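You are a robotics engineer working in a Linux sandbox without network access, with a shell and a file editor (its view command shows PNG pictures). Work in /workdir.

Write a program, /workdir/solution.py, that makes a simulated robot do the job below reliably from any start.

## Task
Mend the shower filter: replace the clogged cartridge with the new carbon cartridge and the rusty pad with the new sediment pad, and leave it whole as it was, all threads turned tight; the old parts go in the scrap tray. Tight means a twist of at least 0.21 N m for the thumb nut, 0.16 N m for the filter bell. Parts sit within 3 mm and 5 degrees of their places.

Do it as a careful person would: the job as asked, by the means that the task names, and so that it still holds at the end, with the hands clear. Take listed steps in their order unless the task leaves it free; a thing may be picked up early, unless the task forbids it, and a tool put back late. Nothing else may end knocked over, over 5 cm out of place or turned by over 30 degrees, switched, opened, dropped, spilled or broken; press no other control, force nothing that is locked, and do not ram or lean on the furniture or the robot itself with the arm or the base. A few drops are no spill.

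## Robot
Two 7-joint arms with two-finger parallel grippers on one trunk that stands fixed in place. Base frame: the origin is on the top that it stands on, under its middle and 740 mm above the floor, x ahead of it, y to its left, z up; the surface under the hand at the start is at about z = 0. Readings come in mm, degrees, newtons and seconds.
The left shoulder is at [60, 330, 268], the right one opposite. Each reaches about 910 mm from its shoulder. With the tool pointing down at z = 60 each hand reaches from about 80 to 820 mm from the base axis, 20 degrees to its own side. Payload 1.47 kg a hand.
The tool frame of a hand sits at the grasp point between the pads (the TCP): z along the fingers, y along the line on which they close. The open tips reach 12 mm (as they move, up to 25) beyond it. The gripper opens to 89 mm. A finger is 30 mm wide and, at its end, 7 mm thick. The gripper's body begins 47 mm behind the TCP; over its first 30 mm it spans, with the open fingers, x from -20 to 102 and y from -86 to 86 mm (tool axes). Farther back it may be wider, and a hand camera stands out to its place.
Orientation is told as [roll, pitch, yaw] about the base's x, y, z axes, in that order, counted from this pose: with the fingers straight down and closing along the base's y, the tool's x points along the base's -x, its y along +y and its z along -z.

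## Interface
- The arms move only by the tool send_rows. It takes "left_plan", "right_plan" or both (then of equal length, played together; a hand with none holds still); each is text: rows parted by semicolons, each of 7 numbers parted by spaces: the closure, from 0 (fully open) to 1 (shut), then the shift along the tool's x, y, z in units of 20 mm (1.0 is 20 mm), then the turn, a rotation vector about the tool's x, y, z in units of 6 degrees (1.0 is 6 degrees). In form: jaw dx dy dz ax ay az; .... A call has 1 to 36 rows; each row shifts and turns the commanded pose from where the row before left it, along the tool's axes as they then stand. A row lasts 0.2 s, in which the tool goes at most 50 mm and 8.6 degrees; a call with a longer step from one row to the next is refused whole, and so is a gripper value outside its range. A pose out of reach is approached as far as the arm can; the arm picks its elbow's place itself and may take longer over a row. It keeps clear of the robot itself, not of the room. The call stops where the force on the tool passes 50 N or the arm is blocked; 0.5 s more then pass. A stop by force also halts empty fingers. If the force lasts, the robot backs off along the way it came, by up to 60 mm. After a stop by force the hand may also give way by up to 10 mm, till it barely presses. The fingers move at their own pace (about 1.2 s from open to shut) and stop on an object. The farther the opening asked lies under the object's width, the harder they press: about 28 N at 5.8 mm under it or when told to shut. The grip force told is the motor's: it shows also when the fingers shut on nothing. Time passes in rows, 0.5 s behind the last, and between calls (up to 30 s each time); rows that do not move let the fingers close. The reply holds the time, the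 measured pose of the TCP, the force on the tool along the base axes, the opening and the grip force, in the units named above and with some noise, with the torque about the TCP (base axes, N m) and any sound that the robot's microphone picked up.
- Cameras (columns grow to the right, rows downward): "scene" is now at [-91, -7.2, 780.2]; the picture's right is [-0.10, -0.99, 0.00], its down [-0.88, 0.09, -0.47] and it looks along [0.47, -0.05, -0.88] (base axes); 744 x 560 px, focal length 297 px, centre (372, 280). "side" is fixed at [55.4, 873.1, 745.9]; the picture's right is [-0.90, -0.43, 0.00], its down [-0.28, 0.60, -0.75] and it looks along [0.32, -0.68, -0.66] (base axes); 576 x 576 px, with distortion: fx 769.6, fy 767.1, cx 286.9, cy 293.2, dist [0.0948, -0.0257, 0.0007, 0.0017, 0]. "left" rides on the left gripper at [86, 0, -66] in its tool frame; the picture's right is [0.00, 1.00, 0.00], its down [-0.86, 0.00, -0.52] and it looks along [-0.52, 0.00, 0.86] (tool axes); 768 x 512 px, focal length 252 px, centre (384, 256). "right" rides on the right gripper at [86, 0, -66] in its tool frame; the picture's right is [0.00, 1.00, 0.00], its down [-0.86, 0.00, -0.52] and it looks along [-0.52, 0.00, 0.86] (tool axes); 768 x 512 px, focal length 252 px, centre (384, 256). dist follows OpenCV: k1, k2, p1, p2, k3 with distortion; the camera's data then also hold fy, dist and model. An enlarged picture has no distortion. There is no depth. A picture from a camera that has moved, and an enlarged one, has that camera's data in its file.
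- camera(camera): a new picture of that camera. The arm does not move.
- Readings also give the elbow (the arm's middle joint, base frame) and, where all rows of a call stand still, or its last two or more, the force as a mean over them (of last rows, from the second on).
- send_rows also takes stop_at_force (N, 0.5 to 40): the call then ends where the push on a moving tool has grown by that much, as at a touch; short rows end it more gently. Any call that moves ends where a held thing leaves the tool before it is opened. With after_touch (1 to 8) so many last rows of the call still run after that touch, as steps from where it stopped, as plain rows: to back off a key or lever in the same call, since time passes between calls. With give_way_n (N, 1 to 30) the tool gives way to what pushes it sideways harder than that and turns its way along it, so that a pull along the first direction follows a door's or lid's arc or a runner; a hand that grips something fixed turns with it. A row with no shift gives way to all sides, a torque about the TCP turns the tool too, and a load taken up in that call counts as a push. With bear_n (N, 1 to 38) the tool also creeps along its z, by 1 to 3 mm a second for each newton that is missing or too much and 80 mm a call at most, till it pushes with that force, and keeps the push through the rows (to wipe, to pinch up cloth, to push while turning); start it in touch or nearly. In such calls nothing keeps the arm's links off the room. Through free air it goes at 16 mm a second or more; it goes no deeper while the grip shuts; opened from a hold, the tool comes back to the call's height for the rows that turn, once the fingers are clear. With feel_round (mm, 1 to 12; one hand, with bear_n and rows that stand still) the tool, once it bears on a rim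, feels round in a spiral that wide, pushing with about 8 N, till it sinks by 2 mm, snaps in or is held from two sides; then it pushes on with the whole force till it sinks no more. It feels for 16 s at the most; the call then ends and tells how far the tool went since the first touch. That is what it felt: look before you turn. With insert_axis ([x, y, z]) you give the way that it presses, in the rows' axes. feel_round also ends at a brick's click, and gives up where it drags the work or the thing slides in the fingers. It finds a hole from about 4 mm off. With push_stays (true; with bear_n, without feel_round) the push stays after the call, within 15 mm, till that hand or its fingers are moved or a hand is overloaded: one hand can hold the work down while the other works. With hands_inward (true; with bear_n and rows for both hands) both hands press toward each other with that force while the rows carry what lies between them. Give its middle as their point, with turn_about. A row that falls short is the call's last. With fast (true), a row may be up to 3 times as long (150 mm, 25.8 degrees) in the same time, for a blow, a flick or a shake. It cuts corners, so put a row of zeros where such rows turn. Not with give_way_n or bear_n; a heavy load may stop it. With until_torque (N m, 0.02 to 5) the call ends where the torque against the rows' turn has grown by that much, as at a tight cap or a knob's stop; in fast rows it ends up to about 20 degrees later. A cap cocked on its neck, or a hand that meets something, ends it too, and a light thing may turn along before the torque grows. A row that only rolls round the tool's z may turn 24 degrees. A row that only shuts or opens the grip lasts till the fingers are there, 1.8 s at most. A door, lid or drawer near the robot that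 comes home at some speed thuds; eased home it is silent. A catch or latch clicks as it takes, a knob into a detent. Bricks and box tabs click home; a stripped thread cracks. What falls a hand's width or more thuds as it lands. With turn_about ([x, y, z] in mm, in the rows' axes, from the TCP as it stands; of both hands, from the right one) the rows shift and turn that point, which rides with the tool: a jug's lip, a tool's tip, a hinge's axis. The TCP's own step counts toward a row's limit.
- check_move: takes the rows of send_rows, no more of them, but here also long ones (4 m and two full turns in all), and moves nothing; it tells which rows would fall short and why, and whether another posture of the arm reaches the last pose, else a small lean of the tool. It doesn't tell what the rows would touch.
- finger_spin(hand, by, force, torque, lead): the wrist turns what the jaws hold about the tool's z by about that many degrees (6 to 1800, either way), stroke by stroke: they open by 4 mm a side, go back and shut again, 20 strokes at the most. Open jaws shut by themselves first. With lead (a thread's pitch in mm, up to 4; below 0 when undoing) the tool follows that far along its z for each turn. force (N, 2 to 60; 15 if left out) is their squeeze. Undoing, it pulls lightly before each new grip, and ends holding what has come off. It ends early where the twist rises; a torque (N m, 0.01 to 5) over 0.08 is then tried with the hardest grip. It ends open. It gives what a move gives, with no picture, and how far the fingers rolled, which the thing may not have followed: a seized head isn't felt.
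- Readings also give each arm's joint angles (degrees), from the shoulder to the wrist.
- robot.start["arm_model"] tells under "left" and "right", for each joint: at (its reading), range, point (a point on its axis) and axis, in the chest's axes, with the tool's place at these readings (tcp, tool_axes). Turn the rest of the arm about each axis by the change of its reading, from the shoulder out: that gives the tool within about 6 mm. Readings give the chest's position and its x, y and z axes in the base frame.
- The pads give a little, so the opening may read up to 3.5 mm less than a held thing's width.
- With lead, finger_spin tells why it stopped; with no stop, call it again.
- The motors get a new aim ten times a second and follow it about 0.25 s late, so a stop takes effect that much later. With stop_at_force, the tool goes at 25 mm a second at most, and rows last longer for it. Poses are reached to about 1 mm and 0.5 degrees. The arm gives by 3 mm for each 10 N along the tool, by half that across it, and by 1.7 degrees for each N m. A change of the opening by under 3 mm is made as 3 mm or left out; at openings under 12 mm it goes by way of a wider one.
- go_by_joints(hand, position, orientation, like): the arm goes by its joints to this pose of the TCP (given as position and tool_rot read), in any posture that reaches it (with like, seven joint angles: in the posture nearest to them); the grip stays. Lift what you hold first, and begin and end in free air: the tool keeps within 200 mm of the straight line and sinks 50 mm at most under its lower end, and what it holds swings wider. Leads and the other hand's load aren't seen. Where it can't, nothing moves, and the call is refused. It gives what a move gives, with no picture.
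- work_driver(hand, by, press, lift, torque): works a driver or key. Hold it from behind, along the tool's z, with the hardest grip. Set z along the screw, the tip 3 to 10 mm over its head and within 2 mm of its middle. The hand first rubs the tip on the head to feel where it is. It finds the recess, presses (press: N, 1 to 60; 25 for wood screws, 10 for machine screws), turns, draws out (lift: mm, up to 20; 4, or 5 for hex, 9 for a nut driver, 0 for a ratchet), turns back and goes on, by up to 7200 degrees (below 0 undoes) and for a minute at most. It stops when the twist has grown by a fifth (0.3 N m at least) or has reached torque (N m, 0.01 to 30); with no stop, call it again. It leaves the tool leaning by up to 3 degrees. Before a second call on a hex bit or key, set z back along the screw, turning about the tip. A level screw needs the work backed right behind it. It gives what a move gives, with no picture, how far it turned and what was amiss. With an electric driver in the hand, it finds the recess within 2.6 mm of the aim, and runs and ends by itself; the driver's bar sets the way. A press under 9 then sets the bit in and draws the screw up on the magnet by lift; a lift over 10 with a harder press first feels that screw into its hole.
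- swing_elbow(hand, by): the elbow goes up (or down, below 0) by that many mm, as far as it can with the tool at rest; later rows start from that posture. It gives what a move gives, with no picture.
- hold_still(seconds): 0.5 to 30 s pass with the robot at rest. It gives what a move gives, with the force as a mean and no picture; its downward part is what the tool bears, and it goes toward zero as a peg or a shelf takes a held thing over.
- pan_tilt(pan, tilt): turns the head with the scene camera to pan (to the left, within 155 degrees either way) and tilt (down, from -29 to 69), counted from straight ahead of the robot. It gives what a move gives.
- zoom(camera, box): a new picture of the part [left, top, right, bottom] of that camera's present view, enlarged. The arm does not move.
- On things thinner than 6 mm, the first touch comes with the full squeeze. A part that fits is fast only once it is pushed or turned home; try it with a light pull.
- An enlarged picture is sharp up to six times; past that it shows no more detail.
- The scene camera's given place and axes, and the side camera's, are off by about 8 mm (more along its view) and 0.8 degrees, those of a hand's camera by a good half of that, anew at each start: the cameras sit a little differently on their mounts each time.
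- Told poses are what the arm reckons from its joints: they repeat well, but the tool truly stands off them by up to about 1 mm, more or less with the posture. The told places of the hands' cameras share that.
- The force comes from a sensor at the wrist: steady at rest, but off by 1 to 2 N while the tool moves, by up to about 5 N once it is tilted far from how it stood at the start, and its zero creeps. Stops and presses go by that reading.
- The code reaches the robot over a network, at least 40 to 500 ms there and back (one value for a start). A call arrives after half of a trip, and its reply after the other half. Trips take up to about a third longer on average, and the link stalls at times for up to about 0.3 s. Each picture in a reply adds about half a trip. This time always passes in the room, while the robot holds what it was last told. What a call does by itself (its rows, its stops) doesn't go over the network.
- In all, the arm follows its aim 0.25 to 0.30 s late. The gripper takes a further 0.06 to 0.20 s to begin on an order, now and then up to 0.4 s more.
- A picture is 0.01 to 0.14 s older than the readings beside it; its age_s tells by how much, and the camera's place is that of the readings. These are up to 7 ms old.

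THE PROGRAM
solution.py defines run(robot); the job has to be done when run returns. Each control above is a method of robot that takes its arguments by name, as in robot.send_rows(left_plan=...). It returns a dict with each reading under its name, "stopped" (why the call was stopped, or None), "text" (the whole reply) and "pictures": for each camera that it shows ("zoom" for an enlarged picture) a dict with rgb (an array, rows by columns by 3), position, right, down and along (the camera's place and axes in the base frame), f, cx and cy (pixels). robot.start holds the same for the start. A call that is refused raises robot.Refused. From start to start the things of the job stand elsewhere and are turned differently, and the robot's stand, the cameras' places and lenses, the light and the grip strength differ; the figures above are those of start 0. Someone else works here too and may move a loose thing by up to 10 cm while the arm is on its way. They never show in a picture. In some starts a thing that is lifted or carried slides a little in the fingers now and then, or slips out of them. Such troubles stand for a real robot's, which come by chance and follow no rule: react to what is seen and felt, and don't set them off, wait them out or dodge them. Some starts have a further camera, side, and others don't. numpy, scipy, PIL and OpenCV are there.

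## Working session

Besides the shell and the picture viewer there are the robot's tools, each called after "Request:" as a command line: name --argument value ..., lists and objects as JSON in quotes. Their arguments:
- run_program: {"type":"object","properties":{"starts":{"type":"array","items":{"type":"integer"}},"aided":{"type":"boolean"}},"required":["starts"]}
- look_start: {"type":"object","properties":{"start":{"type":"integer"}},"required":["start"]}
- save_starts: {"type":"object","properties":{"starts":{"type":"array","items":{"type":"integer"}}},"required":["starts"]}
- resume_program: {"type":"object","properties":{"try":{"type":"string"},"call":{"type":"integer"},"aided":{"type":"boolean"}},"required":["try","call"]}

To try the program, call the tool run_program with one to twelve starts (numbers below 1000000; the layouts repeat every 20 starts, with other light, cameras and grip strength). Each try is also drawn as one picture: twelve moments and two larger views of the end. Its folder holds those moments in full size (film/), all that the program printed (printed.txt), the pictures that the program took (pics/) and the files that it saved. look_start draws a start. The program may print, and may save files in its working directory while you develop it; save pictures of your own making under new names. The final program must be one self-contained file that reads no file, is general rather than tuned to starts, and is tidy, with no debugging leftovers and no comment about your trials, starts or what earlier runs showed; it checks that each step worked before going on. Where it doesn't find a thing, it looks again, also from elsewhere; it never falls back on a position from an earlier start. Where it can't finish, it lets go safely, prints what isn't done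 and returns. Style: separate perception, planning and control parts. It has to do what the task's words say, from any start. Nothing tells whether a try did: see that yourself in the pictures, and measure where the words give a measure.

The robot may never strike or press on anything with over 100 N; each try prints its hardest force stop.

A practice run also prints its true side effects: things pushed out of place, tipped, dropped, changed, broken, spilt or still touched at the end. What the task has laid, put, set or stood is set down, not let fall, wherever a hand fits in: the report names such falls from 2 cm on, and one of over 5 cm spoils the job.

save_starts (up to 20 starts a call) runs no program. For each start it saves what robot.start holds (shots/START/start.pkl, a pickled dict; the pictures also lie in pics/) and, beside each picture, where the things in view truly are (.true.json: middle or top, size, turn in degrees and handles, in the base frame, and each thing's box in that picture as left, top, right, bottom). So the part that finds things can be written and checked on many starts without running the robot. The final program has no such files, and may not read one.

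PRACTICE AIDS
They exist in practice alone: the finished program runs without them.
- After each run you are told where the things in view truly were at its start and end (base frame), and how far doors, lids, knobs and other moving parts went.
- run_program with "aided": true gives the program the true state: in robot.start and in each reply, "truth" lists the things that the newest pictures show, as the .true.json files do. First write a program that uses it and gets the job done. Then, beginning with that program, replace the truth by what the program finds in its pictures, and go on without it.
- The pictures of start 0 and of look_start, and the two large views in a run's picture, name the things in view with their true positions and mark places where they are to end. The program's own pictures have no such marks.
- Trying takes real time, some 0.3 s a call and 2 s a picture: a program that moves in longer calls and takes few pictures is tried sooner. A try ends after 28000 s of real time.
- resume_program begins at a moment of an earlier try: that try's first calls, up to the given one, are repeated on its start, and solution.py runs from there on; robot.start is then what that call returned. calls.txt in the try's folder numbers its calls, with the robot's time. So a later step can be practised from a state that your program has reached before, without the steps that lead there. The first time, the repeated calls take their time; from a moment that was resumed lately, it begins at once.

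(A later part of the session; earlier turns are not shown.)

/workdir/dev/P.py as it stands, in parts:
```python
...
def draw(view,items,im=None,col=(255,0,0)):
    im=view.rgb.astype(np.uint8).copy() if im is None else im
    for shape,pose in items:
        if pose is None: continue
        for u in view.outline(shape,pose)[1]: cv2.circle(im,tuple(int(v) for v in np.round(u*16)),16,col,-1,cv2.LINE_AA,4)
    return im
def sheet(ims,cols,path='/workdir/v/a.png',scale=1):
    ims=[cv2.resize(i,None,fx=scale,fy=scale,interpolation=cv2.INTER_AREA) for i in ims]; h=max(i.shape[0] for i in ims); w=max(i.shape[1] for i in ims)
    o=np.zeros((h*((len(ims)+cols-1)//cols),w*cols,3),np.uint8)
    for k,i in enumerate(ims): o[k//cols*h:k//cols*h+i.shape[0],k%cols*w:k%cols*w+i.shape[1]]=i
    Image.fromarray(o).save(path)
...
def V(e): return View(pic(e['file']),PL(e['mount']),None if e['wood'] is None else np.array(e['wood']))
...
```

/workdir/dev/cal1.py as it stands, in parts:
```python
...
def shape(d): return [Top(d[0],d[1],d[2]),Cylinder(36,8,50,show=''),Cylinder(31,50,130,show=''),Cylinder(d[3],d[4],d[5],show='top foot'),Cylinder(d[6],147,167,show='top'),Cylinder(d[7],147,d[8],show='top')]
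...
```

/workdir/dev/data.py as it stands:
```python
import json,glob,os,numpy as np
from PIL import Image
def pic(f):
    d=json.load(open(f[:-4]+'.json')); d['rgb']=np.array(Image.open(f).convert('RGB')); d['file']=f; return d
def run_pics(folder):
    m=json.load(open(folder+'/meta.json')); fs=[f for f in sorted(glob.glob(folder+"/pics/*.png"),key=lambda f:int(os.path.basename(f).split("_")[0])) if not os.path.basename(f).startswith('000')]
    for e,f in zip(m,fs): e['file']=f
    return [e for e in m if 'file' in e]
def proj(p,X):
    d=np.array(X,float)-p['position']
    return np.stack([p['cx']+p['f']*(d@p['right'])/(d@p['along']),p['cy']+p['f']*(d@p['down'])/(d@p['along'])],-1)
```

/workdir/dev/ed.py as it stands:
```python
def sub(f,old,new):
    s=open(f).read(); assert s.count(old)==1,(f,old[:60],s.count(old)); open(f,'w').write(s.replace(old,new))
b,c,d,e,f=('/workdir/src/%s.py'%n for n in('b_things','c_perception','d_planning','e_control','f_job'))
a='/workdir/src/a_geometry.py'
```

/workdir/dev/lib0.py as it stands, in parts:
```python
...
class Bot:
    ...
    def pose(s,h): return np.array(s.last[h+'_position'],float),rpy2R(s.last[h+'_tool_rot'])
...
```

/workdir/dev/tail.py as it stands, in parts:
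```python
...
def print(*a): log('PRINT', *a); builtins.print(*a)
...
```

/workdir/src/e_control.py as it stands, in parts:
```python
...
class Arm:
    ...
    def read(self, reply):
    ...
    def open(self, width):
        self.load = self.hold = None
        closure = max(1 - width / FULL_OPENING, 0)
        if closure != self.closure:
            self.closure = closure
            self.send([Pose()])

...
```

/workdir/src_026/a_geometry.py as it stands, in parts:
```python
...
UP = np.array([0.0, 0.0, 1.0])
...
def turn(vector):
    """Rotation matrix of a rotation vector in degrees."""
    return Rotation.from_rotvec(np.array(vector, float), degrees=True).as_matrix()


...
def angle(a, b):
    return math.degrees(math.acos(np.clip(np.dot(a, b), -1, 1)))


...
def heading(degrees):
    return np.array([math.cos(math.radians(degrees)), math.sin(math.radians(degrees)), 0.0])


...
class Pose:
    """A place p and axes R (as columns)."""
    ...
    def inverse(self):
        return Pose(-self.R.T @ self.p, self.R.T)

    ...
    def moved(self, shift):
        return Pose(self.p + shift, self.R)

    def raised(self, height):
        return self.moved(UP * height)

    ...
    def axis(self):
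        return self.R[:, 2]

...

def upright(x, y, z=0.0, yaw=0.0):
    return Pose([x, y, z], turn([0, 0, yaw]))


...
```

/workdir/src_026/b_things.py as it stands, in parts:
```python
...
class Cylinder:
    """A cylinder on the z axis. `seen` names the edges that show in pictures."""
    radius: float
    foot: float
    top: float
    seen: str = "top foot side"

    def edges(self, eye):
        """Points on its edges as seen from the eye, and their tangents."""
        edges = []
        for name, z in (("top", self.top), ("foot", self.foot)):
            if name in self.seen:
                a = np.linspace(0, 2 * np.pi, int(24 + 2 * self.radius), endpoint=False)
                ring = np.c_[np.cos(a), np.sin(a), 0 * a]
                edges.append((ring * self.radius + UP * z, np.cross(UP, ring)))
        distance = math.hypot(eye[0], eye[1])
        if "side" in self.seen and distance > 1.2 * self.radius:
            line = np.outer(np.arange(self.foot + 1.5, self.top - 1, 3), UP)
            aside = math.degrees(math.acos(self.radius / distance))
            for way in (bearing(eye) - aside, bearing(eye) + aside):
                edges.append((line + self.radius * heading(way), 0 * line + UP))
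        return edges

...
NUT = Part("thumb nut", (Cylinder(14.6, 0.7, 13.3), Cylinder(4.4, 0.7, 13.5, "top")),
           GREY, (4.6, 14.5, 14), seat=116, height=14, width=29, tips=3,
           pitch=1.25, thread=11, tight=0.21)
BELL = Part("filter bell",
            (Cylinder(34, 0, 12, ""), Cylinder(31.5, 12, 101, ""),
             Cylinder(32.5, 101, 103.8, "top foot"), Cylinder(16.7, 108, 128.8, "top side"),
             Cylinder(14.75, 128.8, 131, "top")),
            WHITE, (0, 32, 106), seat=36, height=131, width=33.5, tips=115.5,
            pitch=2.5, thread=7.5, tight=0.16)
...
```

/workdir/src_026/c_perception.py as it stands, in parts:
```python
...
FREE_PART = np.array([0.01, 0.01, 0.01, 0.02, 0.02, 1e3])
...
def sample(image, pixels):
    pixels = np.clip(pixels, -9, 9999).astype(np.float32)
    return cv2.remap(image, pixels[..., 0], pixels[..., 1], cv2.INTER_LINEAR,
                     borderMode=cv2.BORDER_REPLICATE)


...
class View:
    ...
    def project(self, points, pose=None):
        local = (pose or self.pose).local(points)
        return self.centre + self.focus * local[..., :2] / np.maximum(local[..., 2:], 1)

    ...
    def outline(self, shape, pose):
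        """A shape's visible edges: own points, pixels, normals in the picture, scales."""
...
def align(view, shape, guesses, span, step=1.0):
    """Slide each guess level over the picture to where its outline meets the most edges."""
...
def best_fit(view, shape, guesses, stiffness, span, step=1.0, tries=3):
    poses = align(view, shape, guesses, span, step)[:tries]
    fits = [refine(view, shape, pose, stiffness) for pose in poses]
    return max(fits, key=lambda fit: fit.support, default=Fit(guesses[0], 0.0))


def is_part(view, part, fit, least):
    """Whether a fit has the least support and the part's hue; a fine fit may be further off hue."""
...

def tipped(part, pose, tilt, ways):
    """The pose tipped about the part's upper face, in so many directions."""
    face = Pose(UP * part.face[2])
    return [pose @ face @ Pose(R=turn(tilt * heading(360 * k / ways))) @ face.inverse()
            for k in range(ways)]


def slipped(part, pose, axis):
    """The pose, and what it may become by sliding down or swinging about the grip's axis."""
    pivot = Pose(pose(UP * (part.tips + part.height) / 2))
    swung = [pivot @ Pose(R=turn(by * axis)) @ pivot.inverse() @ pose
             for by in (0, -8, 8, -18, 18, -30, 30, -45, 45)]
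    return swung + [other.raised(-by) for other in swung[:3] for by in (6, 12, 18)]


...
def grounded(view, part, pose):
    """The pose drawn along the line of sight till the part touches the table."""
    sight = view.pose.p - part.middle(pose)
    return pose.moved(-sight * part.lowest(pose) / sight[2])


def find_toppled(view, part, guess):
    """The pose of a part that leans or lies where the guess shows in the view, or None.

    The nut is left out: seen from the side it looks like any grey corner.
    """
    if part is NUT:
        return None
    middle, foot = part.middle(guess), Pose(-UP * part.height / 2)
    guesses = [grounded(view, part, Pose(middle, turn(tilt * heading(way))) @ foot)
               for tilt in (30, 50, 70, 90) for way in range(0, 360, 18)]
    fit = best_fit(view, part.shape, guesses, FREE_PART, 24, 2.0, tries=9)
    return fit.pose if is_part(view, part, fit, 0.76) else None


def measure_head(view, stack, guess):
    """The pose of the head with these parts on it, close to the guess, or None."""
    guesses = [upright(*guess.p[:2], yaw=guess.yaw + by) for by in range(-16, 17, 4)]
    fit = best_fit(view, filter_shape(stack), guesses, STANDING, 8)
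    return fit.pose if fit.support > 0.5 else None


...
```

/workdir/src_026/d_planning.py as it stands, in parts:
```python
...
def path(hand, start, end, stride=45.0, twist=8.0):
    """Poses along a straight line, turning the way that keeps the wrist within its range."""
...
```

```bash
cd /workdir && for d in runs/029_*; do echo $d; grep "^FALL" $d/log.txt; done
```

```text
runs/029_start143
FALL 20 (0, 0, [249.0, -282.0, 66.0])
FALL 40 (1, 0, [249.0, -282.0, 66.0])
FALL 40 (67, 91, [234.0, -316.0, 33.0])
FALL 60 (105, 93, [342.0, 255.0, 39.0])
FALL END the filter bell is not in sight
runs/029_start146
FALL 20 (49, 91, [200.0, 187.0, 33.0])
FALL 40 (1, 0, [341.0, 41.0, 66.0])
FALL 40 (1, 0, [341.0, 42.0, 66.0])
FALL 60 (1, 0, [340.0, 42.0, 66.0])
FALL 60 (80, 91, [407.0, 86.0, 33.0])
FALL END the right arm cannot reach the filter bell
runs/029_start150
FALL 20 (1, 0, [270.0, 62.0, 66.0])
FALL 40 (1, 0, [271.0, 63.0, 66.0])
FALL 40 (95, 91, [325.0, 140.0, 33.0])
FALL END the left arm cannot reach the filter bell
runs/029_start154
FALL 20 (8, 0, [252.0, -280.0, 66.0])
FALL 40 (1, 0, [254.0, -280.0, 66.0])
FALL 40 (2, 0, [254.0, -277.0, 66.0])
FALL 60 (0, 0, [256.0, -277.0, 66.0])
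FALL 60 (91, 91, [199.0, -348.0, 33.0])
FALL 80 (1, 0, [178.0, 220.0, 66.0])
FALL 80 (204, 91, [380.0, 249.0, 33.0])
FALL 110 (1, 0, [260.0, -282.0, 66.0])
FALL 110 (0, 0, [259.0, -281.0, 66.0])
FALL 150 (1, 0, [257.0, -281.0, 66.0])
FALL 150 (784, 91, [11.0, -1024.0, -707.0])
```

```bash
cd /workdir
cat dev/t_new.py | head -20; cat dev/P.py | head -40; grep -n "STOP\|PRINT\|^FALL" runs/029_start146/log.txt | grep -v "feel_to\|pulls_free" | cut -c1-260 | head -20
```

```text
exec(open('/workdir/dev/P.py').read())
import base64
def scene_of(f):
    d=json.load(open(f)); sc=Scene()
    sc.stack=[PARTS[n] for n in d['stack']]; sc.loose={PARTS[n]:PL(v) for n,v in d['loose'].items()}
    for k in ('head','tray','board','leaflet'): setattr(sc,k,PL(d[k]))
    sc.bare,sc.clutter=np.hsplit(cv2.imdecode(np.frombuffer(base64.b64decode(d['maps']),np.uint8),0).astype(float),2); return sc
if __name__=='__main__':
  for s,st,st2,ns in ((100,95,233,(188,204,216,227)),(102,95,247,(206,219,230,241)),(105,97,212,(166,181,193,206)),(111,93,213,(170,183,194,207))):
    sc=scene_of(f'runs/020_start{s}/state_{st2}.json'); old=scene_of(f'runs/020_start{s}/state_{st}.json')
    for e in run_pics(f'runs/020_start{s}'):
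        if e['n'] in ns:
            v=V(e); T=e['truth'].get('filter bell'); t0=time.time()
            G=newcomers(v,BELL,sc.things(but=BELL),old.clutter)
            print(s,e['n'],T and T['centre'],[r1(BELL.middle(g)[:2]) for g in G],f'{time.time()-t0:.1f}s',[ (lambda p:p and r1(BELL.middle(p)))(find_toppled(v,BELL,g)) for g in G[:1]])
import sys,warnings,time; sys.path.insert(0,'/workdir/dev')
from data import *
for f in ('a_geometry','b_things','c_perception','d_planning','e_control','f_job'): exec(compile(open(f'/workdir/src/{f}.py').read(),f,'exec'))
PARTS={p.name:p for p in (OLD_CARTRIDGE,NEW_CARTRIDGE,RING,OLD_PAD,NEW_PAD,NUT,BELL)}
def draw(view,items,im=None,col=(255,0,0)):
    im=view.rgb.astype(np.uint8).copy() if im is None else im
    for shape,pose in items:
        if pose is None: continue
        for u in view.outline(shape,pose)[1]: cv2.circle(im,tuple(int(v) for v in np.round(u*16)),16,col,-1,cv2.LINE_AA,4)
    return im
def sheet(ims,cols,path='/workdir/v/a.png',scale=1):
    ims=[cv2.resize(i,None,fx=scale,fy=scale,interpolation=cv2.INTER_AREA) for i in ims]; h=max(i.shape[0] for i in ims); w=max(i.shape[1] for i in ims)
    o=np.zeros((h*((len(ims)+cols-1)//cols),w*cols,3),np.uint8)
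    for k,i in enumerate(ims): o[k//cols*h:k//cols*h+i.shape[0],k%cols*w:k%cols*w+i.shape[1]]=i
    Image.fromarray(o).save(path)
def centre(part,pose): return pose(UP*part.height/2)
r1=lambda x:np.round(x,1).tolist()
def PL(v): return None if v is None else Pose(v[:3],turn(v[3:]))
def V(e): return View(pic(e['file']),PL(e['mount']),None if e['wood'] is None else np.array(e['wood']))
def calls(pattern,fn):
    for d in sorted(glob.glob(pattern)):
        if not os.path.exists(d+'/meta.json'): continue
        for e in run_pics(d):
            for c in e.get('calls',[]):
                if c['fn']==fn: yield d,e,c
120:126 fetch/rise/move t=180.1 l p=[189.9,180.2,291.4] r=[0.2,-0.1,149.8] F=[0.0,-0.2,-0.5] Tz=0.0 j7=23 w=22.8/0 STOP stopped in row 4 (left hand): the held thing left the tool; the commanded pose is now the measured one 
121:PRINT Trouble: the filter bell left the fingers.
202:176 settle t=258.1 l p=[250.0,114.6,42.4] r=[23.5,-27.9,110.7] F=[-0.6,0.3,5.7] Tz=-0.05 j7=-35 w=33.6/28 STOP stopped in row 2 (left hand): the force on the tool passed its limit at 61 N (the readings are from after the stop); the commanded 
204:178 settle t=260.2 l p=[250.8,114.8,42.7] r=[23.3,-27.9,111.0] F=[0.0,0.9,6.8] Tz=-0.04 j7=-35 w=33.6/28 STOP stopped in row 2 (left hand): the force on the tool passed its limit at 66 N (the readings are from after the stop); the commanded 
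208:FALL 20 (49, 91, [200.0, 187.0, 33.0])
289:FALL 40 (1, 0, [341.0, 41.0, 66.0])
314:FALL 40 (1, 0, [341.0, 42.0, 66.0])
333:FALL 60 (1, 0, [340.0, 42.0, 66.0])
349:FALL 60 (80, 91, [407.0, 86.0, 33.0])
473:PRINT Trouble: the filter bell is not in sight.
594:PRINT Trouble: the filter bell is not in sight.
718:PRINT Trouble: the filter bell is not in sight.
754:PRINT Trouble: the left arm cannot reach the filter bell.
807:PRINT Trouble: the right arm cannot reach the filter bell.
827:PRINT Trouble: the left arm cannot reach the filter bell.
847:PRINT Trouble: the right arm cannot reach the filter bell.
848:FALL END the right arm cannot reach the filter bell
```

```bash
cd /workdir && cat > dev/v_lying.py <<'EOF'
__name__='x'
exec(open('/workdir/dev/t_new.py').read())
ims=[]
for s in (143,146,150):
    E=[e for e in run_pics(f'runs/029_start{s}') if e['tag'].endswith('survey/look') and abs(e['p'][0]-220)<3]
    v=V(E[-1]); ims.append(v.rgb.astype(np.uint8)[120:480,60:640]); print(s,E[-1]['n'],E[-1]['truth'].get('filter bell'))
sheet(ims,3,scale=1)
EOF
python dev/v_lying.py | cut -c1-300; grep "TOPPLED filter bell" runs/029_start143/log.txt | tail -28 | awk '{print $4,$6,$8,$12}' | head -14;  grep "TOPPLED filter bell\|PRINT" runs/029_start146/log.txt | tail -75 | awk '$1=="PRINT"||$6>0.5{print $4,$6,$8,$12}' | head -20
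```

```text
143 606 {'name': 'filter bell', 'centre': [342.0, 255.0, 39.0], 'size': [68.0, 66.0, 131.0], 'yaw': 167.0, 'tilt': 93, 'foot_top_z': [-9.0, 86.0], 'n': 606}
146 583 {'name': 'filter bell', 'centre': [407.0, 86.0, 33.0], 'size': [68.0, 66.0, 131.0], 'yaw': -63.0, 'tilt': 91, 'foot_top_z': [-14.0, 80.0], 'n': 583}
150 317 {'name': 'filter bell', 'centre': [325.0, 140.0, 33.0], 'size': [68.0, 66.0, 131.0], 'yaw': 166.0, 'tilt': 91, 'foot_top_z': [-15.0, 81.0], 'n': 317}
NONE 0.41 [40.2,-406.6,31.8] [-301.8,-661.6,-7.2]
NONE 0.21 [63.0,-417.0,29.6] [-279.0,-672.0,-9.4]
NONE 0.18 [540.0,515.0,56.4] [198.0,260.0,17.4]
NONE 0.26 [107.2,-220.2,75.1] [-234.8,-475.2,36.1]
NONE 0.40 [450.4,112.1,70.5] [108.4,-142.9,31.5]
NONE 0.45 [233.6,62.6,33.0] [-108.4,-192.4,-6.0]
NONE 0.39 [230.8,92.7,70.7] [-111.2,-162.3,31.7]
NONE 0.17 [151.1,469.9,69.4] [-190.9,214.9,30.4]
NONE 0.43 [418.3,670.0,32.6] [76.3,415.0,-6.4]
NONE 0.18 [158.1,643.7,34.9] [-183.9,388.7,-4.1]
NONE 0.22 [9.4,496.8,36.7] [-332.6,241.8,-2.3]
NONE 0.49 [202.3,94.1,74.6] [-139.7,-160.9,35.6]
NONE 0.45 [195.1,52.0,70.2] [-146.9,-203.0,31.2]
NONE 0.24 [99.7,547.4,37.4] [-242.3,292.4,-1.6]
NONE 0.74 [408.7,87.1,29.9] [1.7,1.1,-3.1]
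NONE 0.52 [215.3,-5.9,34.5] [-191.7,-91.9,1.5]
NONE 0.56 [406.3,90.2,30.5] [-0.7,4.2,-2.5]
NONE 0.66 [512.0,208.2,48.5] [105.0,122.2,15.5]
NONE 0.52 [389.6,104.3,60.8] [-17.4,18.3,27.8]
filter is in 
NONE 0.57 [407.8,89.3,28.4] [0.8,3.3,-4.6]
NONE 0.54 [201.9,11.9,32.4] [-205.1,-74.1,-0.6]
NONE 0.59 [215.5,-4.3,32.4] [-191.5,-90.3,-0.6]
NONE 0.63 [509.4,206.8,42.3] [102.4,120.8,9.3]
filter is in 
NONE 0.54 [558.2,598.8,34.6] [151.2,512.8,1.6]
ok 0.76 [409.4,87.5,29.5] [2.4,1.5,-3.5]
left cannot the 
right cannot the 
left cannot the 
right cannot the 
```

View /workdir/v/a.png

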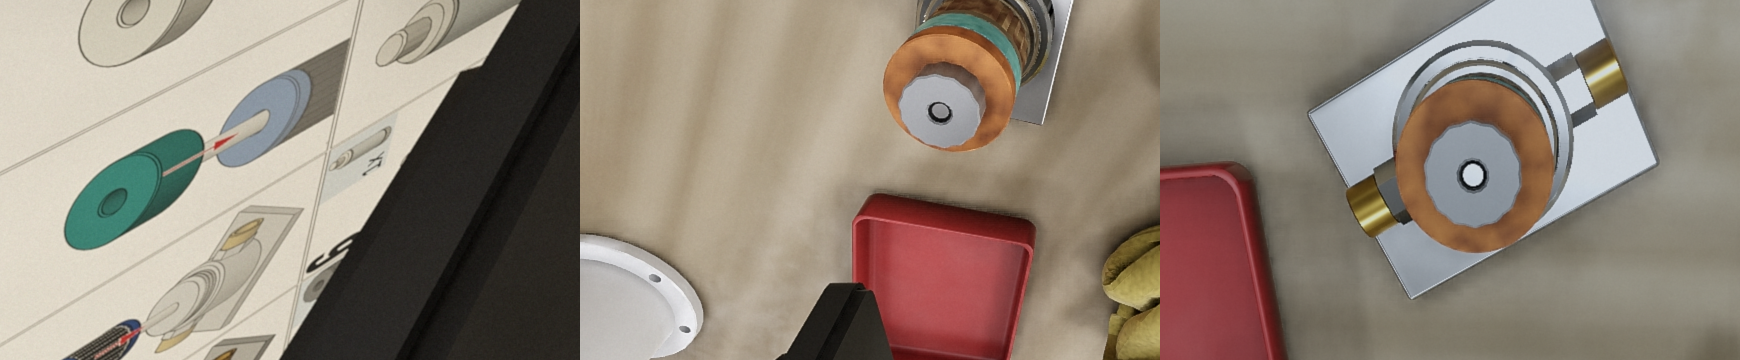

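```bash
cd /workdir && cat dev/data.py | head -30; python - <<'EOF'
import glob,json,numpy as np
from PIL import Image
ims=[]
for s in (143,146,150):
    F=[f for f in sorted(glob.glob(f'runs/029_start{s}/pics/*_left.json'))]
    F=[f for f in F if abs(json.load(open(f))['position'][0]-134)<6]
    print(F[-1]); ims.append(np.array(Image.open(F[-1][:-4]+'png').convert('RGB'))[60:400,90:650])
Image.fromarray(np.hstack(ims)).save('v/a.png')
EOF
```

```text
import json,glob,os,numpy as np
from PIL import Image
def pic(f):
    d=json.load(open(f[:-4]+'.json')); d['rgb']=np.array(Image.open(f).convert('RGB')); d['file']=f; return d
def run_pics(folder):
    m=json.load(open(folder+'/meta.json')); fs=[f for f in sorted(glob.glob(folder+"/pics/*.png"),key=lambda f:int(os.path.basename(f).split("_")[0])) if not os.path.basename(f).startswith('000')]
    for e,f in zip(m,fs): e['file']=f
    return [e for e in m if 'file' in e]
def proj(p,X):
    d=np.array(X,float)-p['position']
    return np.stack([p['cx']+p['f']*(d@p['right'])/(d@p['along']),p['cy']+p['f']*(d@p['down'])/(d@p['along'])],-1)
runs/029_start143/pics/674_left.json
runs/029_start146/pics/637_left.json
runs/029_start150/pics/367_left.json
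```

View /workdir/v/a.png

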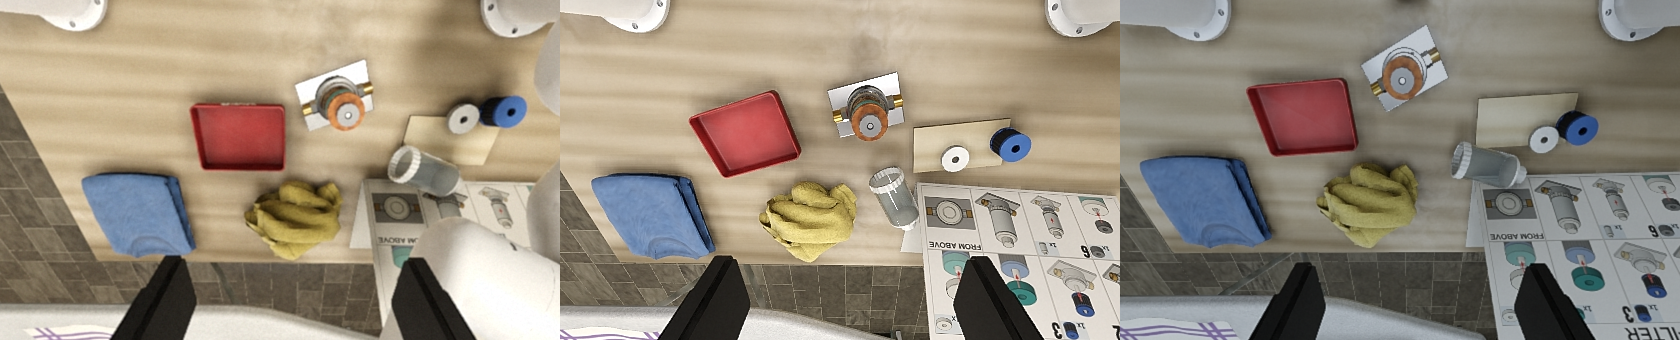

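```bash
cd /workdir && cat > /tmp/e3.py <<'EOF'
exec(open('/workdir/dev/ed.py').read())
sub('/workdir/dev/data.py',"if not os.path.basename(f).startswith('000')]","if not os.path.basename(f).startswith('000') and 'scene' not in f]")
EOF
python /tmp/e3.py; cat > dev/lying.py <<'EOF'
__name__='x'
exec(open('/workdir/dev/t_new.py').read())
def lying_pics(kind):
    for d in sorted(glob.glob('runs/0*_start*')):
        if not os.path.exists(d+'/meta.json') or int(d[5:8])<18: continue
        for e in run_pics(d):
            T=e['truth'].get('filter bell')
            if T and 60<T['tilt']<120 and 20<T['centre'][2]<60 and not e['load'] and e['tag'].endswith(kind): yield d,e,T
EOF
python - <<'EOF'
exec(open('/workdir/dev/lying.py').read())
ims=[];seen=set()
for d,e,T in lying_pics('measure/zoom'):
    v=V(e); k=(d,tuple(np.round(np.array(T['centre'])/20)))
    u=v.project(np.array(T['centre']))
    if k in seen or np.linalg.norm(u-np.array(v.rgb.shape[1::-1])/2)>90: continue
    seen.add(k); print(d,e['n'],T['centre'],T['yaw'],T['tilt']); ims.append(v.rgb.astype(np.uint8))
sheet(ims[:12],4,scale=0.5)
EOF
```

```text
runs/020_start109 189 [206.0, 500.0, 33.0] -144.0 91
runs/020_start111 200 [88.0, 520.0, 33.0] 80.0 91
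runs/023_start100 180 [209.0, 457.0, 33.0] -147.0 91
runs/023_start102 225 [223.0, 417.0, 33.0] -157.0 91
runs/023_start105 183 [341.0, 432.0, 33.0] 128.0 91
runs/023_start111 208 [-21.0, -115.0, 33.0] -8.0 91
runs/023_start118 170 [201.0, -245.0, 33.0] 58.0 91
runs/024_start138 510 [148.0, -190.0, 33.0] -105.0 91
runs/029_start143 170 [256.0, -310.0, 33.0] 13.0 91
runs/029_start143 212 [234.0, -316.0, 33.0] 17.0 91
runs/029_start146 157 [205.0, 179.0, 33.0] 34.0 91
runs/029_start146 327 [407.0, 86.0, 33.0] -63.0 91
runs/029_start150 201 [325.0, 140.0, 33.0] 166.0 91
runs/029_start154 236 [199.0, -348.0, 33.0] 143.0 91
runs/029_start154 540 [380.0, 249.0, 33.0] 174.0 91
```

View /workdir/v/a.png

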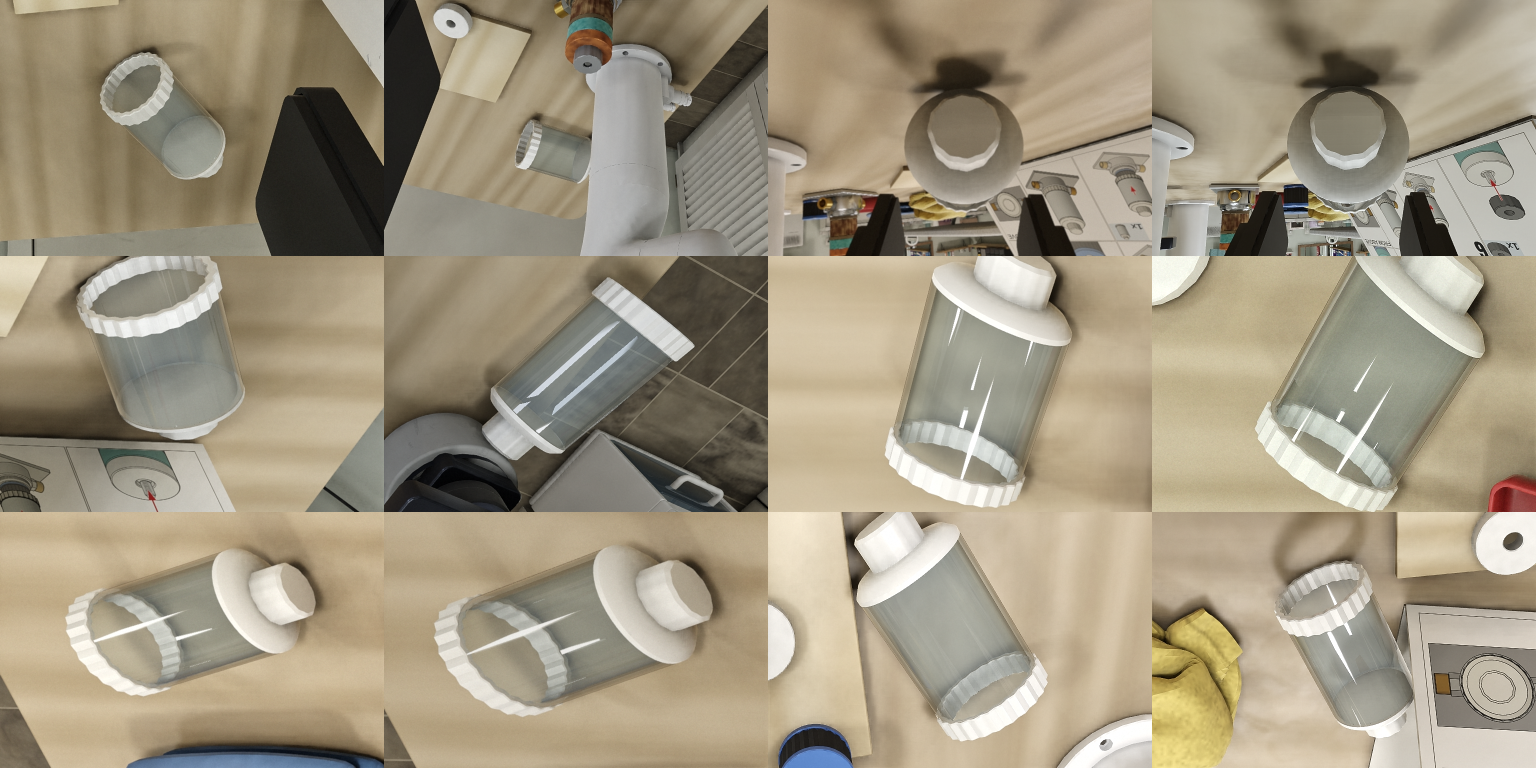

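```bash
cd /workdir && cat > /tmp/e4.py <<'EOF'
exec(open('/workdir/dev/ed.py').read())
sub(b,'''    """A cylinder on the z axis. `seen` names the edges that show in pictures."""
    radius: float
    foot: float
    top: float
    seen: str = "top foot side"
''','''    """A cylinder on the z axis."""
    radius: float
    foot: float
    top: float
    seen: str = "top foot side"    # the edges that show in pictures
    sidelong: str = ""             # those that show as well when it is seen from its side
''')
sub(b,'''        edges = []
        for name, z in (("top", self.top), ("foot", self.foot)):
            if name in self.seen:
''','''        distance = math.hypot(eye[0], eye[1])
        seen = self.seen + (self.sidelong if abs(eye[2] - self.top) < distance else "")
        edges = []
        for name, z in (("top", self.top), ("foot", self.foot)):
            if name in seen:
''')
sub(b,'''        distance = math.hypot(eye[0], eye[1])
        if "side" in self.seen and distance''','''        if "side" in seen and distance''')
sub(b,'''(Cylinder(34, 0, 12, ""), Cylinder(31.5, 12, 101, ""),''','''(Cylinder(33.6, 0, 12, "", "top foot side"), Cylinder(31.5, 12, 101, "", "side"),''')
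EOF
python /tmp/e4.py; cat > dev/t_lying.py <<'EOF'
exec(open('/workdir/dev/lying.py').read())
ims=[];seen=set(); rng=np.random.default_rng(0)
for d,e,T in lying_pics('measure/zoom'):
    v=V(e); k=(d,tuple(np.round(np.array(T['centre'])/20)),tuple(np.round(np.array(e['p'])/30)))
    u=v.project(np.array(T['centre']))
    if k in seen or np.linalg.norm(u-np.array(v.rgb.shape[1::-1])/2)>130: continue
    seen.add(k); g=Pose(np.array(T['centre'])+np.r_[rng.uniform(-12,12,2),-65.5])
    middle, foot = BELL.middle(g), Pose(-UP * BELL.height / 2)
    G=[grounded(v, BELL, Pose(middle, turn(tilt * heading(way))) @ foot) for tilt in (30, 50, 70, 90) for way in range(0, 360, 18)]
    f=best_fit(v, BELL.shape, G, FREE_PART, 24, 2.0, tries=9)
    print(d[5:],e['n'],f'sup {f.support:.2f}',r1(BELL.middle(f.pose)-T['centre']),f'tilt {angle(f.pose.axis,UP):.0f}',is_part(v,BELL,f,0.5))
    ims.append(draw(v,[(BELL.shape,f.pose)]))
sheet(ims[:12],4,scale=0.5)
EOF
python dev/t_lying.py
```

```text
020_start100 311 sup 0.38 [-3.4, 0.8, -0.2] tilt 90 False
020_start109 189 sup 0.77 [-0.8, 2.8, -3.4] tilt 91 True
020_start109 198 sup 0.52 [7.8, -14.5, 0.4] tilt 87 True
020_start109 206 sup 0.58 [-15.6, 27.7, -0.3] tilt 90 True
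020_start111 200 sup 0.50 [-0.6, 1.0, -4.6] tilt 92 True
023_start100 173 sup 0.72 [-1.7, 3.2, -0.8] tilt 90 True
023_start100 180 sup 0.54 [-38.5, 75.1, 22.3] tilt 68 True
023_start102 215 sup 0.43 [-2.5, 0.7, -0.7] tilt 91 False
023_start102 225 sup 0.54 [1.5, 4.5, 1.1] tilt 90 True
023_start105 183 sup 0.74 [0.7, 2.7, -1.6] tilt 91 True
023_start105 190 sup 0.95 [-0.3, -0.5, 0.2] tilt 91 True
023_start111 208 sup 0.39 [-7.9, 2.2, -1.0] tilt 92 False
023_start118 170 sup 0.47 [-1.1, 1.1, -1.2] tilt 89 False
023_start118 195 sup 0.65 [-0.5, -1.2, -0.8] tilt 91 True
023_start118 210 sup 0.70 [-0.6, -2.6, -0.8] tilt 90 True
023_start118 216 sup 0.65 [-0.1, -1.6, -1.6] tilt 89 True
024_start138 510 sup 0.46 [5.2, -10.1, 1.9] tilt 92 False
024_start138 538 sup 0.56 [26.3, -19.0, 15.0] tilt 69 True
024_start138 548 sup 0.48 [24.1, -4.0, 0.7] tilt 91 False
024_start138 566 sup 0.50 [20.9, 25.8, 39.2] tilt 29 False
029_start143 170 sup 0.67 [-0.4, 0.5, -2.2] tilt 90 True
029_start143 179 sup 0.63 [0.6, 0.3, -0.5] tilt 90 True
029_start143 212 sup 0.78 [-1.0, -0.3, -1.2] tilt 90 True
029_start143 221 sup 0.64 [1.4, -0.1, -1.5] tilt 90 True
029_start146 142 sup 0.42 [-0.6, -1.4, -4.5] tilt 92 False
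029_start146 157 sup 0.53 [-1.6, -1.0, -4.4] tilt 90 True
029_start146 166 sup 0.93 [-0.6, -0.5, 0.3] tilt 91 True
029_start146 327 sup 0.44 [-24.6, -26.5, 18.8] tilt 72 False
029_start146 341 sup 0.40 [-2.1, 4.6, 20.0] tilt 71 False
029_start146 355 sup 0.45 [-23.6, -16.2, 21.3] tilt 71 False
029_start150 201 sup 0.63 [-1.1, 0.3, -1.7] tilt 90 True
029_start154 236 sup 0.59 [0.4, 0.2, -1.6] tilt 90 True
029_start154 437 sup 0.67 [-1.5, 1.1, -0.2] tilt 91 True
029_start154 540 sup 0.46 [-30.6, -27.2, 45.5] tilt 31 False
029_start154 549 sup 0.48 [-24.7, 4.5, 35.8] tilt 49 False
```

View /workdir/v/a.png

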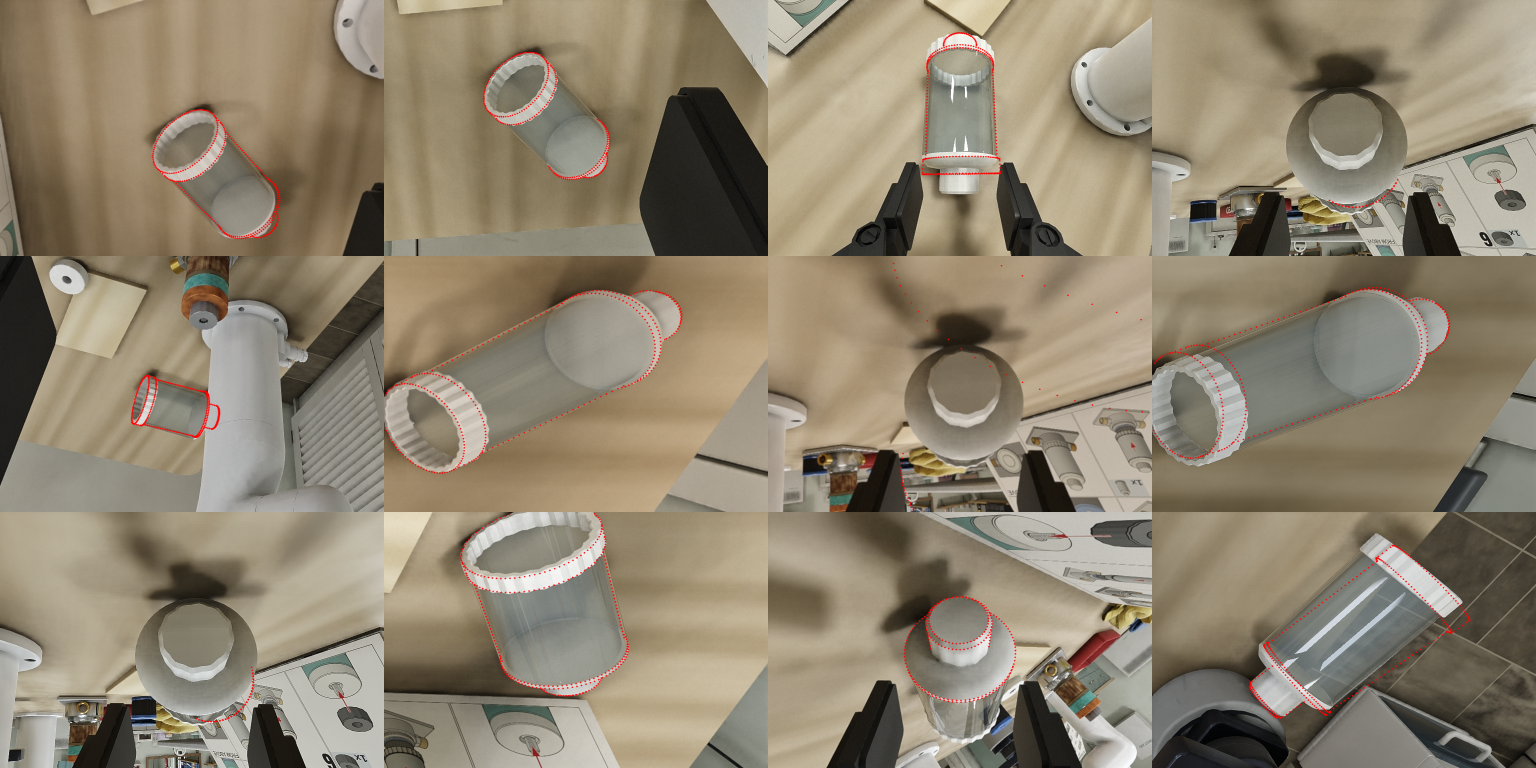

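```bash
cd /workdir && cat > dev/t_dims.py <<'EOF'
exec(open('/workdir/dev/lying.py').read())
want={('023_start118',195),('023_start118',210),('029_start143',179),('029_start143',221),('029_start154',437),('023_start105',183),('029_start143',212),('023_start100',173)}
from scipy.optimize import minimize
S=[]
for d,e,T in lying_pics('measure/zoom'):
    if (d[5:],e['n']) not in want: continue
    v=V(e); middle=np.array(T['centre']); foot=Pose(-UP*65.5)
    G=[Pose(middle, turn(91 * heading(way))) @ foot for way in range(0, 360, 4)]
    f=best_fit(v, BELL.shape, G, FREE_PART, 4, 1.0, tries=5); S.append((v,f.pose)); print(d[5:],e['n'],round(f.support,2),r1(BELL.middle(f.pose)-middle))
def score(solid,only):
    tot=[]
    for v,p in S:
        others=tuple(replace(s,seen='',sidelong='') for s in BELL.shape[2:])
        sh=(replace(solid,seen=only,sidelong=''),)+others+((replace(BELL.shape[1],radius=28,seen='',sidelong=''),) if only!='side' else ())
        pts,px,nr,sc=v.outline(sh,p)
        if len(px)<5: continue
        g=np.linalg.norm(sample(v.smooth,(px+nr)[None])-sample(v.smooth,(px-nr)[None]),axis=2); tot.append(np.median(g))
    return np.mean(tot)
print('tube',[(r,round(float(score(Cylinder(r,14,98),'side')),1)) for r in np.arange(27,33.1,0.5)])
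for name in ('foot','top'):
    print(name)
    for r in (32.5,33,33.5,34,34.5):
        zs=np.arange(-2,3.1,0.5) if name=='foot' else np.arange(9,15.1,0.5)
        print(r,' '.join(f"{z}:{score(Cylinder(r,z,12) if name=='foot' else Cylinder(r,0,z),name):.1f}" for z in zs))
EOF
python dev/t_dims.py | sed 's/np.float64//g'
```

```text
023_start100 173 0.75 [-1.7, 3.2, -0.8]
023_start105 183 0.75 [0.4, 2.3, -1.1]
023_start118 195 0.71 [1.0, 0.2, 0.6]
023_start118 210 0.69 [-0.2, -2.1, 0.2]
029_start143 179 0.63 [-0.4, -0.1, -0.6]
029_start143 212 0.67 [-1.8, 0.2, -0.5]
029_start143 221 0.62 [-0.4, -0.7, -1.3]
029_start154 437 0.68 [-1.5, 1.1, -0.2]
tube [((27.0), 2.2), ((27.5), 2.4), ((28.0), 2.4), ((28.5), 3.0), ((29.0), 3.7), ((29.5), 3.2), ((30.0), 3.0), ((30.5), 3.3), ((31.0), 3.8), ((31.5), 4.6), ((32.0), 4.0), ((32.5), 4.2), ((33.0), 3.1)]
foot
32.5 -2.0:5.9 -1.5:7.2 -1.0:7.4 -0.5:5.0 0.0:3.7 0.5:1.9 1.0:1.4 1.5:1.1 2.0:1.1 2.5:0.9 3.0:0.8
33 -2.0:4.5 -1.5:6.3 -1.0:7.4 -0.5:7.3 0.0:5.0 0.5:3.0 1.0:1.6 1.5:1.3 2.0:1.0 2.5:1.0 3.0:0.9
33.5 -2.0:3.5 -1.5:4.6 -1.0:5.7 -0.5:7.1 0.0:6.7 0.5:4.6 1.0:2.6 1.5:1.7 2.0:1.3 2.5:1.1 3.0:1.1
34 -2.0:2.2 -1.5:2.7 -1.0:4.2 -0.5:5.9 0.0:7.0 0.5:5.6 1.0:4.2 1.5:2.8 2.0:1.9 2.5:1.4 3.0:1.3
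34.5 -2.0:1.5 -1.5:1.7 -1.0:2.4 -0.5:4.2 0.0:5.9 0.5:6.2 1.0:5.6 1.5:4.0 2.0:2.9 2.5:2.0 3.0:1.7
top
32.5 9.0:1.5 9.5:1.6 10.0:1.9 10.5:2.1 11.0:2.5 11.5:3.2 12.0:3.9 12.5:4.6 13.0:5.2 13.5:6.4 14.0:5.8 14.5:5.4 15.0:3.7
33 9.0:1.4 9.5:1.5 10.0:1.6 10.5:1.8 11.0:2.1 11.5:2.7 12.0:3.7 12.5:5.0 13.0:6.2 13.5:6.5 14.0:6.2 14.5:5.2 15.0:3.1
33.5 9.0:1.3 9.5:1.5 10.0:1.6 10.5:1.7 11.0:2.0 11.5:2.9 12.0:4.3 12.5:5.4 13.0:5.7 13.5:6.3 14.0:6.6 14.5:4.8 15.0:3.3
34 9.0:1.4 9.5:1.4 10.0:1.4 10.5:1.7 11.0:2.5 11.5:3.3 12.0:3.9 12.5:4.2 13.0:4.6 13.5:5.5 14.0:6.2 14.5:4.7 15.0:3.6
34.5 9.0:1.4 9.5:1.5 10.0:1.6 10.5:2.1 11.0:3.0 11.5:3.2 12.0:2.7 12.5:2.6 13.0:3.4 13.5:4.7 14.0:5.1 14.5:4.4 15.0:4.0
```

```bash
cd /workdir && cat > /tmp/e5.py <<'EOF'
exec(open('/workdir/dev/ed.py').read())
sub(b,'''(Cylinder(33.6, 0, 12, "", "top foot side"), Cylinder(31.5, 12, 101, "", "side"),''','''(Cylinder(33.5, 0, 13.6, "", "top foot side"), Cylinder(31.6, 13.6, 101, "", "side"),''')
s=open(c).read()
i=s.index('def find_toppled'); j=s.index('def measure_head')
s=s[:i]+'''def toppled(view, part, middle, tilts):
    """Poses on the table, tilted every way, whose middle shows at this point in the view."""
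    foot = Pose(-UP * part.height / 2)
    return [grounded(view, part, Pose(middle, turn(tilt * heading(way))) @ foot)
            for tilt in tilts for way in range(0, 360, 15)]


def find_toppled(view, part, guess):
    """The pose of a part that leans or lies where the guess shows in the view, or None.

    The nut is left out: seen from the side it looks like any grey corner.
    """
    if part is NUT:
        return None
    rough = align(view, part.shape, toppled(view, part, part.middle(guess), (30, 50, 70, 90)),
                  24, 2.0)
    guesses = [swung(pose, part.middle(pose), by * UP) for pose in rough[:6] for by in (0, -5, 5)]
    fit = best_fit(view, part.shape, guesses, FREE_PART, 6, tries=9)
    return fit.pose if is_part(view, part, fit, 0.76) else None


'''+s[j:]
open(c,'w').write(s)
sub(c,'''def tipped(part, pose, tilt, ways):
    """The pose tipped about the part's upper face, in so many directions."""
    face = Pose(UP * part.face[2])
    return [pose @ face @ Pose(R=turn(tilt * heading(360 * k / ways))) @ face.inverse()
            for k in range(ways)]
''','''def tipped(part, pose, tilt, ways):
    """The pose tipped about the part's upper face, in so many directions."""
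    face = pose(UP * part.face[2])
    return [swung(pose, face, tilt * pose.R @ heading(360 * k / ways)) for k in range(ways)]
''')
sub(c,'''    pivot = Pose(pose(UP * (part.tips + part.height) / 2))
    swung = [pivot @ Pose(R=turn(by * axis)) @ pivot.inverse() @ pose
             for by in (0, -8, 8, -18, 18, -30, 30, -45, 45)]
    return swung + [other.raised(-by) for other in swung[:3] for by in (6, 12, 18)]
''','''    pivot = pose(UP * (part.tips + part.height) / 2)
    poses = [swung(pose, pivot, by * axis) for by in (0, -8, 8, -18, 18, -30, 30, -45, 45)]
    return poses + [other.raised(-by) for other in poses[:3] for by in (6, 12, 18)]
''')
sub(a,'''def upright(x, y''','''def swung(pose, pivot, vector):
    """The pose turned about a point by a rotation vector."""
    return Pose(pivot) @ Pose(R=turn(vector)) @ pose.moved(-pivot)


def upright(x, y''')
EOF
python /tmp/e5.py; cat > dev/t_lying.py <<'EOF'
exec(open('/workdir/dev/lying.py').read())
ims=[];seen=set(); rng=np.random.default_rng(0)
_bf=best_fit
def best_fit(*a,**k):
    global F; F=_bf(*a,**k); return F
out=[]
for d,e,T in lying_pics('measure/zoom'):
    v=V(e); k=(d,tuple(np.round(np.array(T['centre'])/20)),tuple(np.round(np.array(e['p'])/30)))
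    u=v.project(np.array(T['centre']))
    if k in seen or np.linalg.norm(u-np.array(v.rgb.shape[1::-1])/2)>130 or e['p'][2]<200: continue
    seen.add(k); g=Pose(np.array(T['centre'])+np.r_[rng.uniform(-12,12,2),-65.5])
    t0=time.time(); p=find_toppled(v,BELL,g); f=F
    print(d[5:],e['n'],f'sup {f.support:.2f}',r1(BELL.middle(f.pose)-T['centre']),f'tilt {angle(f.pose.axis,UP):.0f}',is_part(v,BELL,f,0.3),f'{time.time()-t0:.1f}s')
    if f.support<0.7: ims.append(draw(v,[(BELL.shape,f.pose)]))
sheet(ims[:12],4,scale=0.5)
EOF
python dev/t_lying.py
```

```text
020_start100 311 sup 0.74 [-0.9, 2.7, -2.5] tilt 90 True 1.9s
020_start109 189 sup 0.90 [-0.7, 2.4, -3.1] tilt 90 True 1.9s
020_start111 200 sup 0.65 [0.1, 3.1, -2.6] tilt 91 True 1.8s
023_start100 173 sup 0.84 [-1.8, 2.9, -0.6] tilt 90 True 1.8s
023_start102 215 sup 0.82 [-0.1, 1.9, -1.3] tilt 91 True 1.8s
023_start105 183 sup 0.79 [0.9, 3.4, -2.5] tilt 90 True 2.0s
023_start111 208 sup 0.81 [0.4, -1.3, 0.2] tilt 91 True 1.9s
023_start118 170 sup 0.71 [0.8, -0.8, -2.3] tilt 91 True 2.0s
023_start118 195 sup 0.81 [-0.2, -0.9, -0.4] tilt 91 True 2.1s
024_start138 510 sup 0.81 [0.5, 1.0, -0.8] tilt 91 True 1.9s
024_start138 538 sup 0.89 [-0.6, 0.6, -0.7] tilt 91 True 1.8s
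024_start138 548 sup 0.83 [-1.4, -1.1, -1.3] tilt 91 True 1.8s
029_start143 170 sup 0.75 [-1.3, 0.3, -1.4] tilt 90 True 2.0s
029_start143 212 sup 0.75 [-0.7, 0.2, -1.1] tilt 90 True 2.0s
029_start146 142 sup 0.77 [0.4, -0.4, -1.4] tilt 91 True 1.9s
029_start146 157 sup 0.75 [-0.2, -0.4, -1.6] tilt 91 True 1.9s
029_start146 327 sup 0.82 [0.9, 0.4, -2.1] tilt 91 True 2.1s
029_start146 341 sup 0.80 [0.1, -0.0, -0.8] tilt 91 True 2.2s
029_start146 355 sup 0.85 [0.9, 1.5, -2.1] tilt 90 True 2.1s
029_start150 201 sup 0.82 [-0.4, 0.0, -1.4] tilt 90 True 1.9s
029_start154 236 sup 0.90 [1.1, -0.6, -1.2] tilt 91 True 2.0s
029_start154 540 sup 0.74 [0.0, -0.1, -0.6] tilt 90 True 1.9s
```

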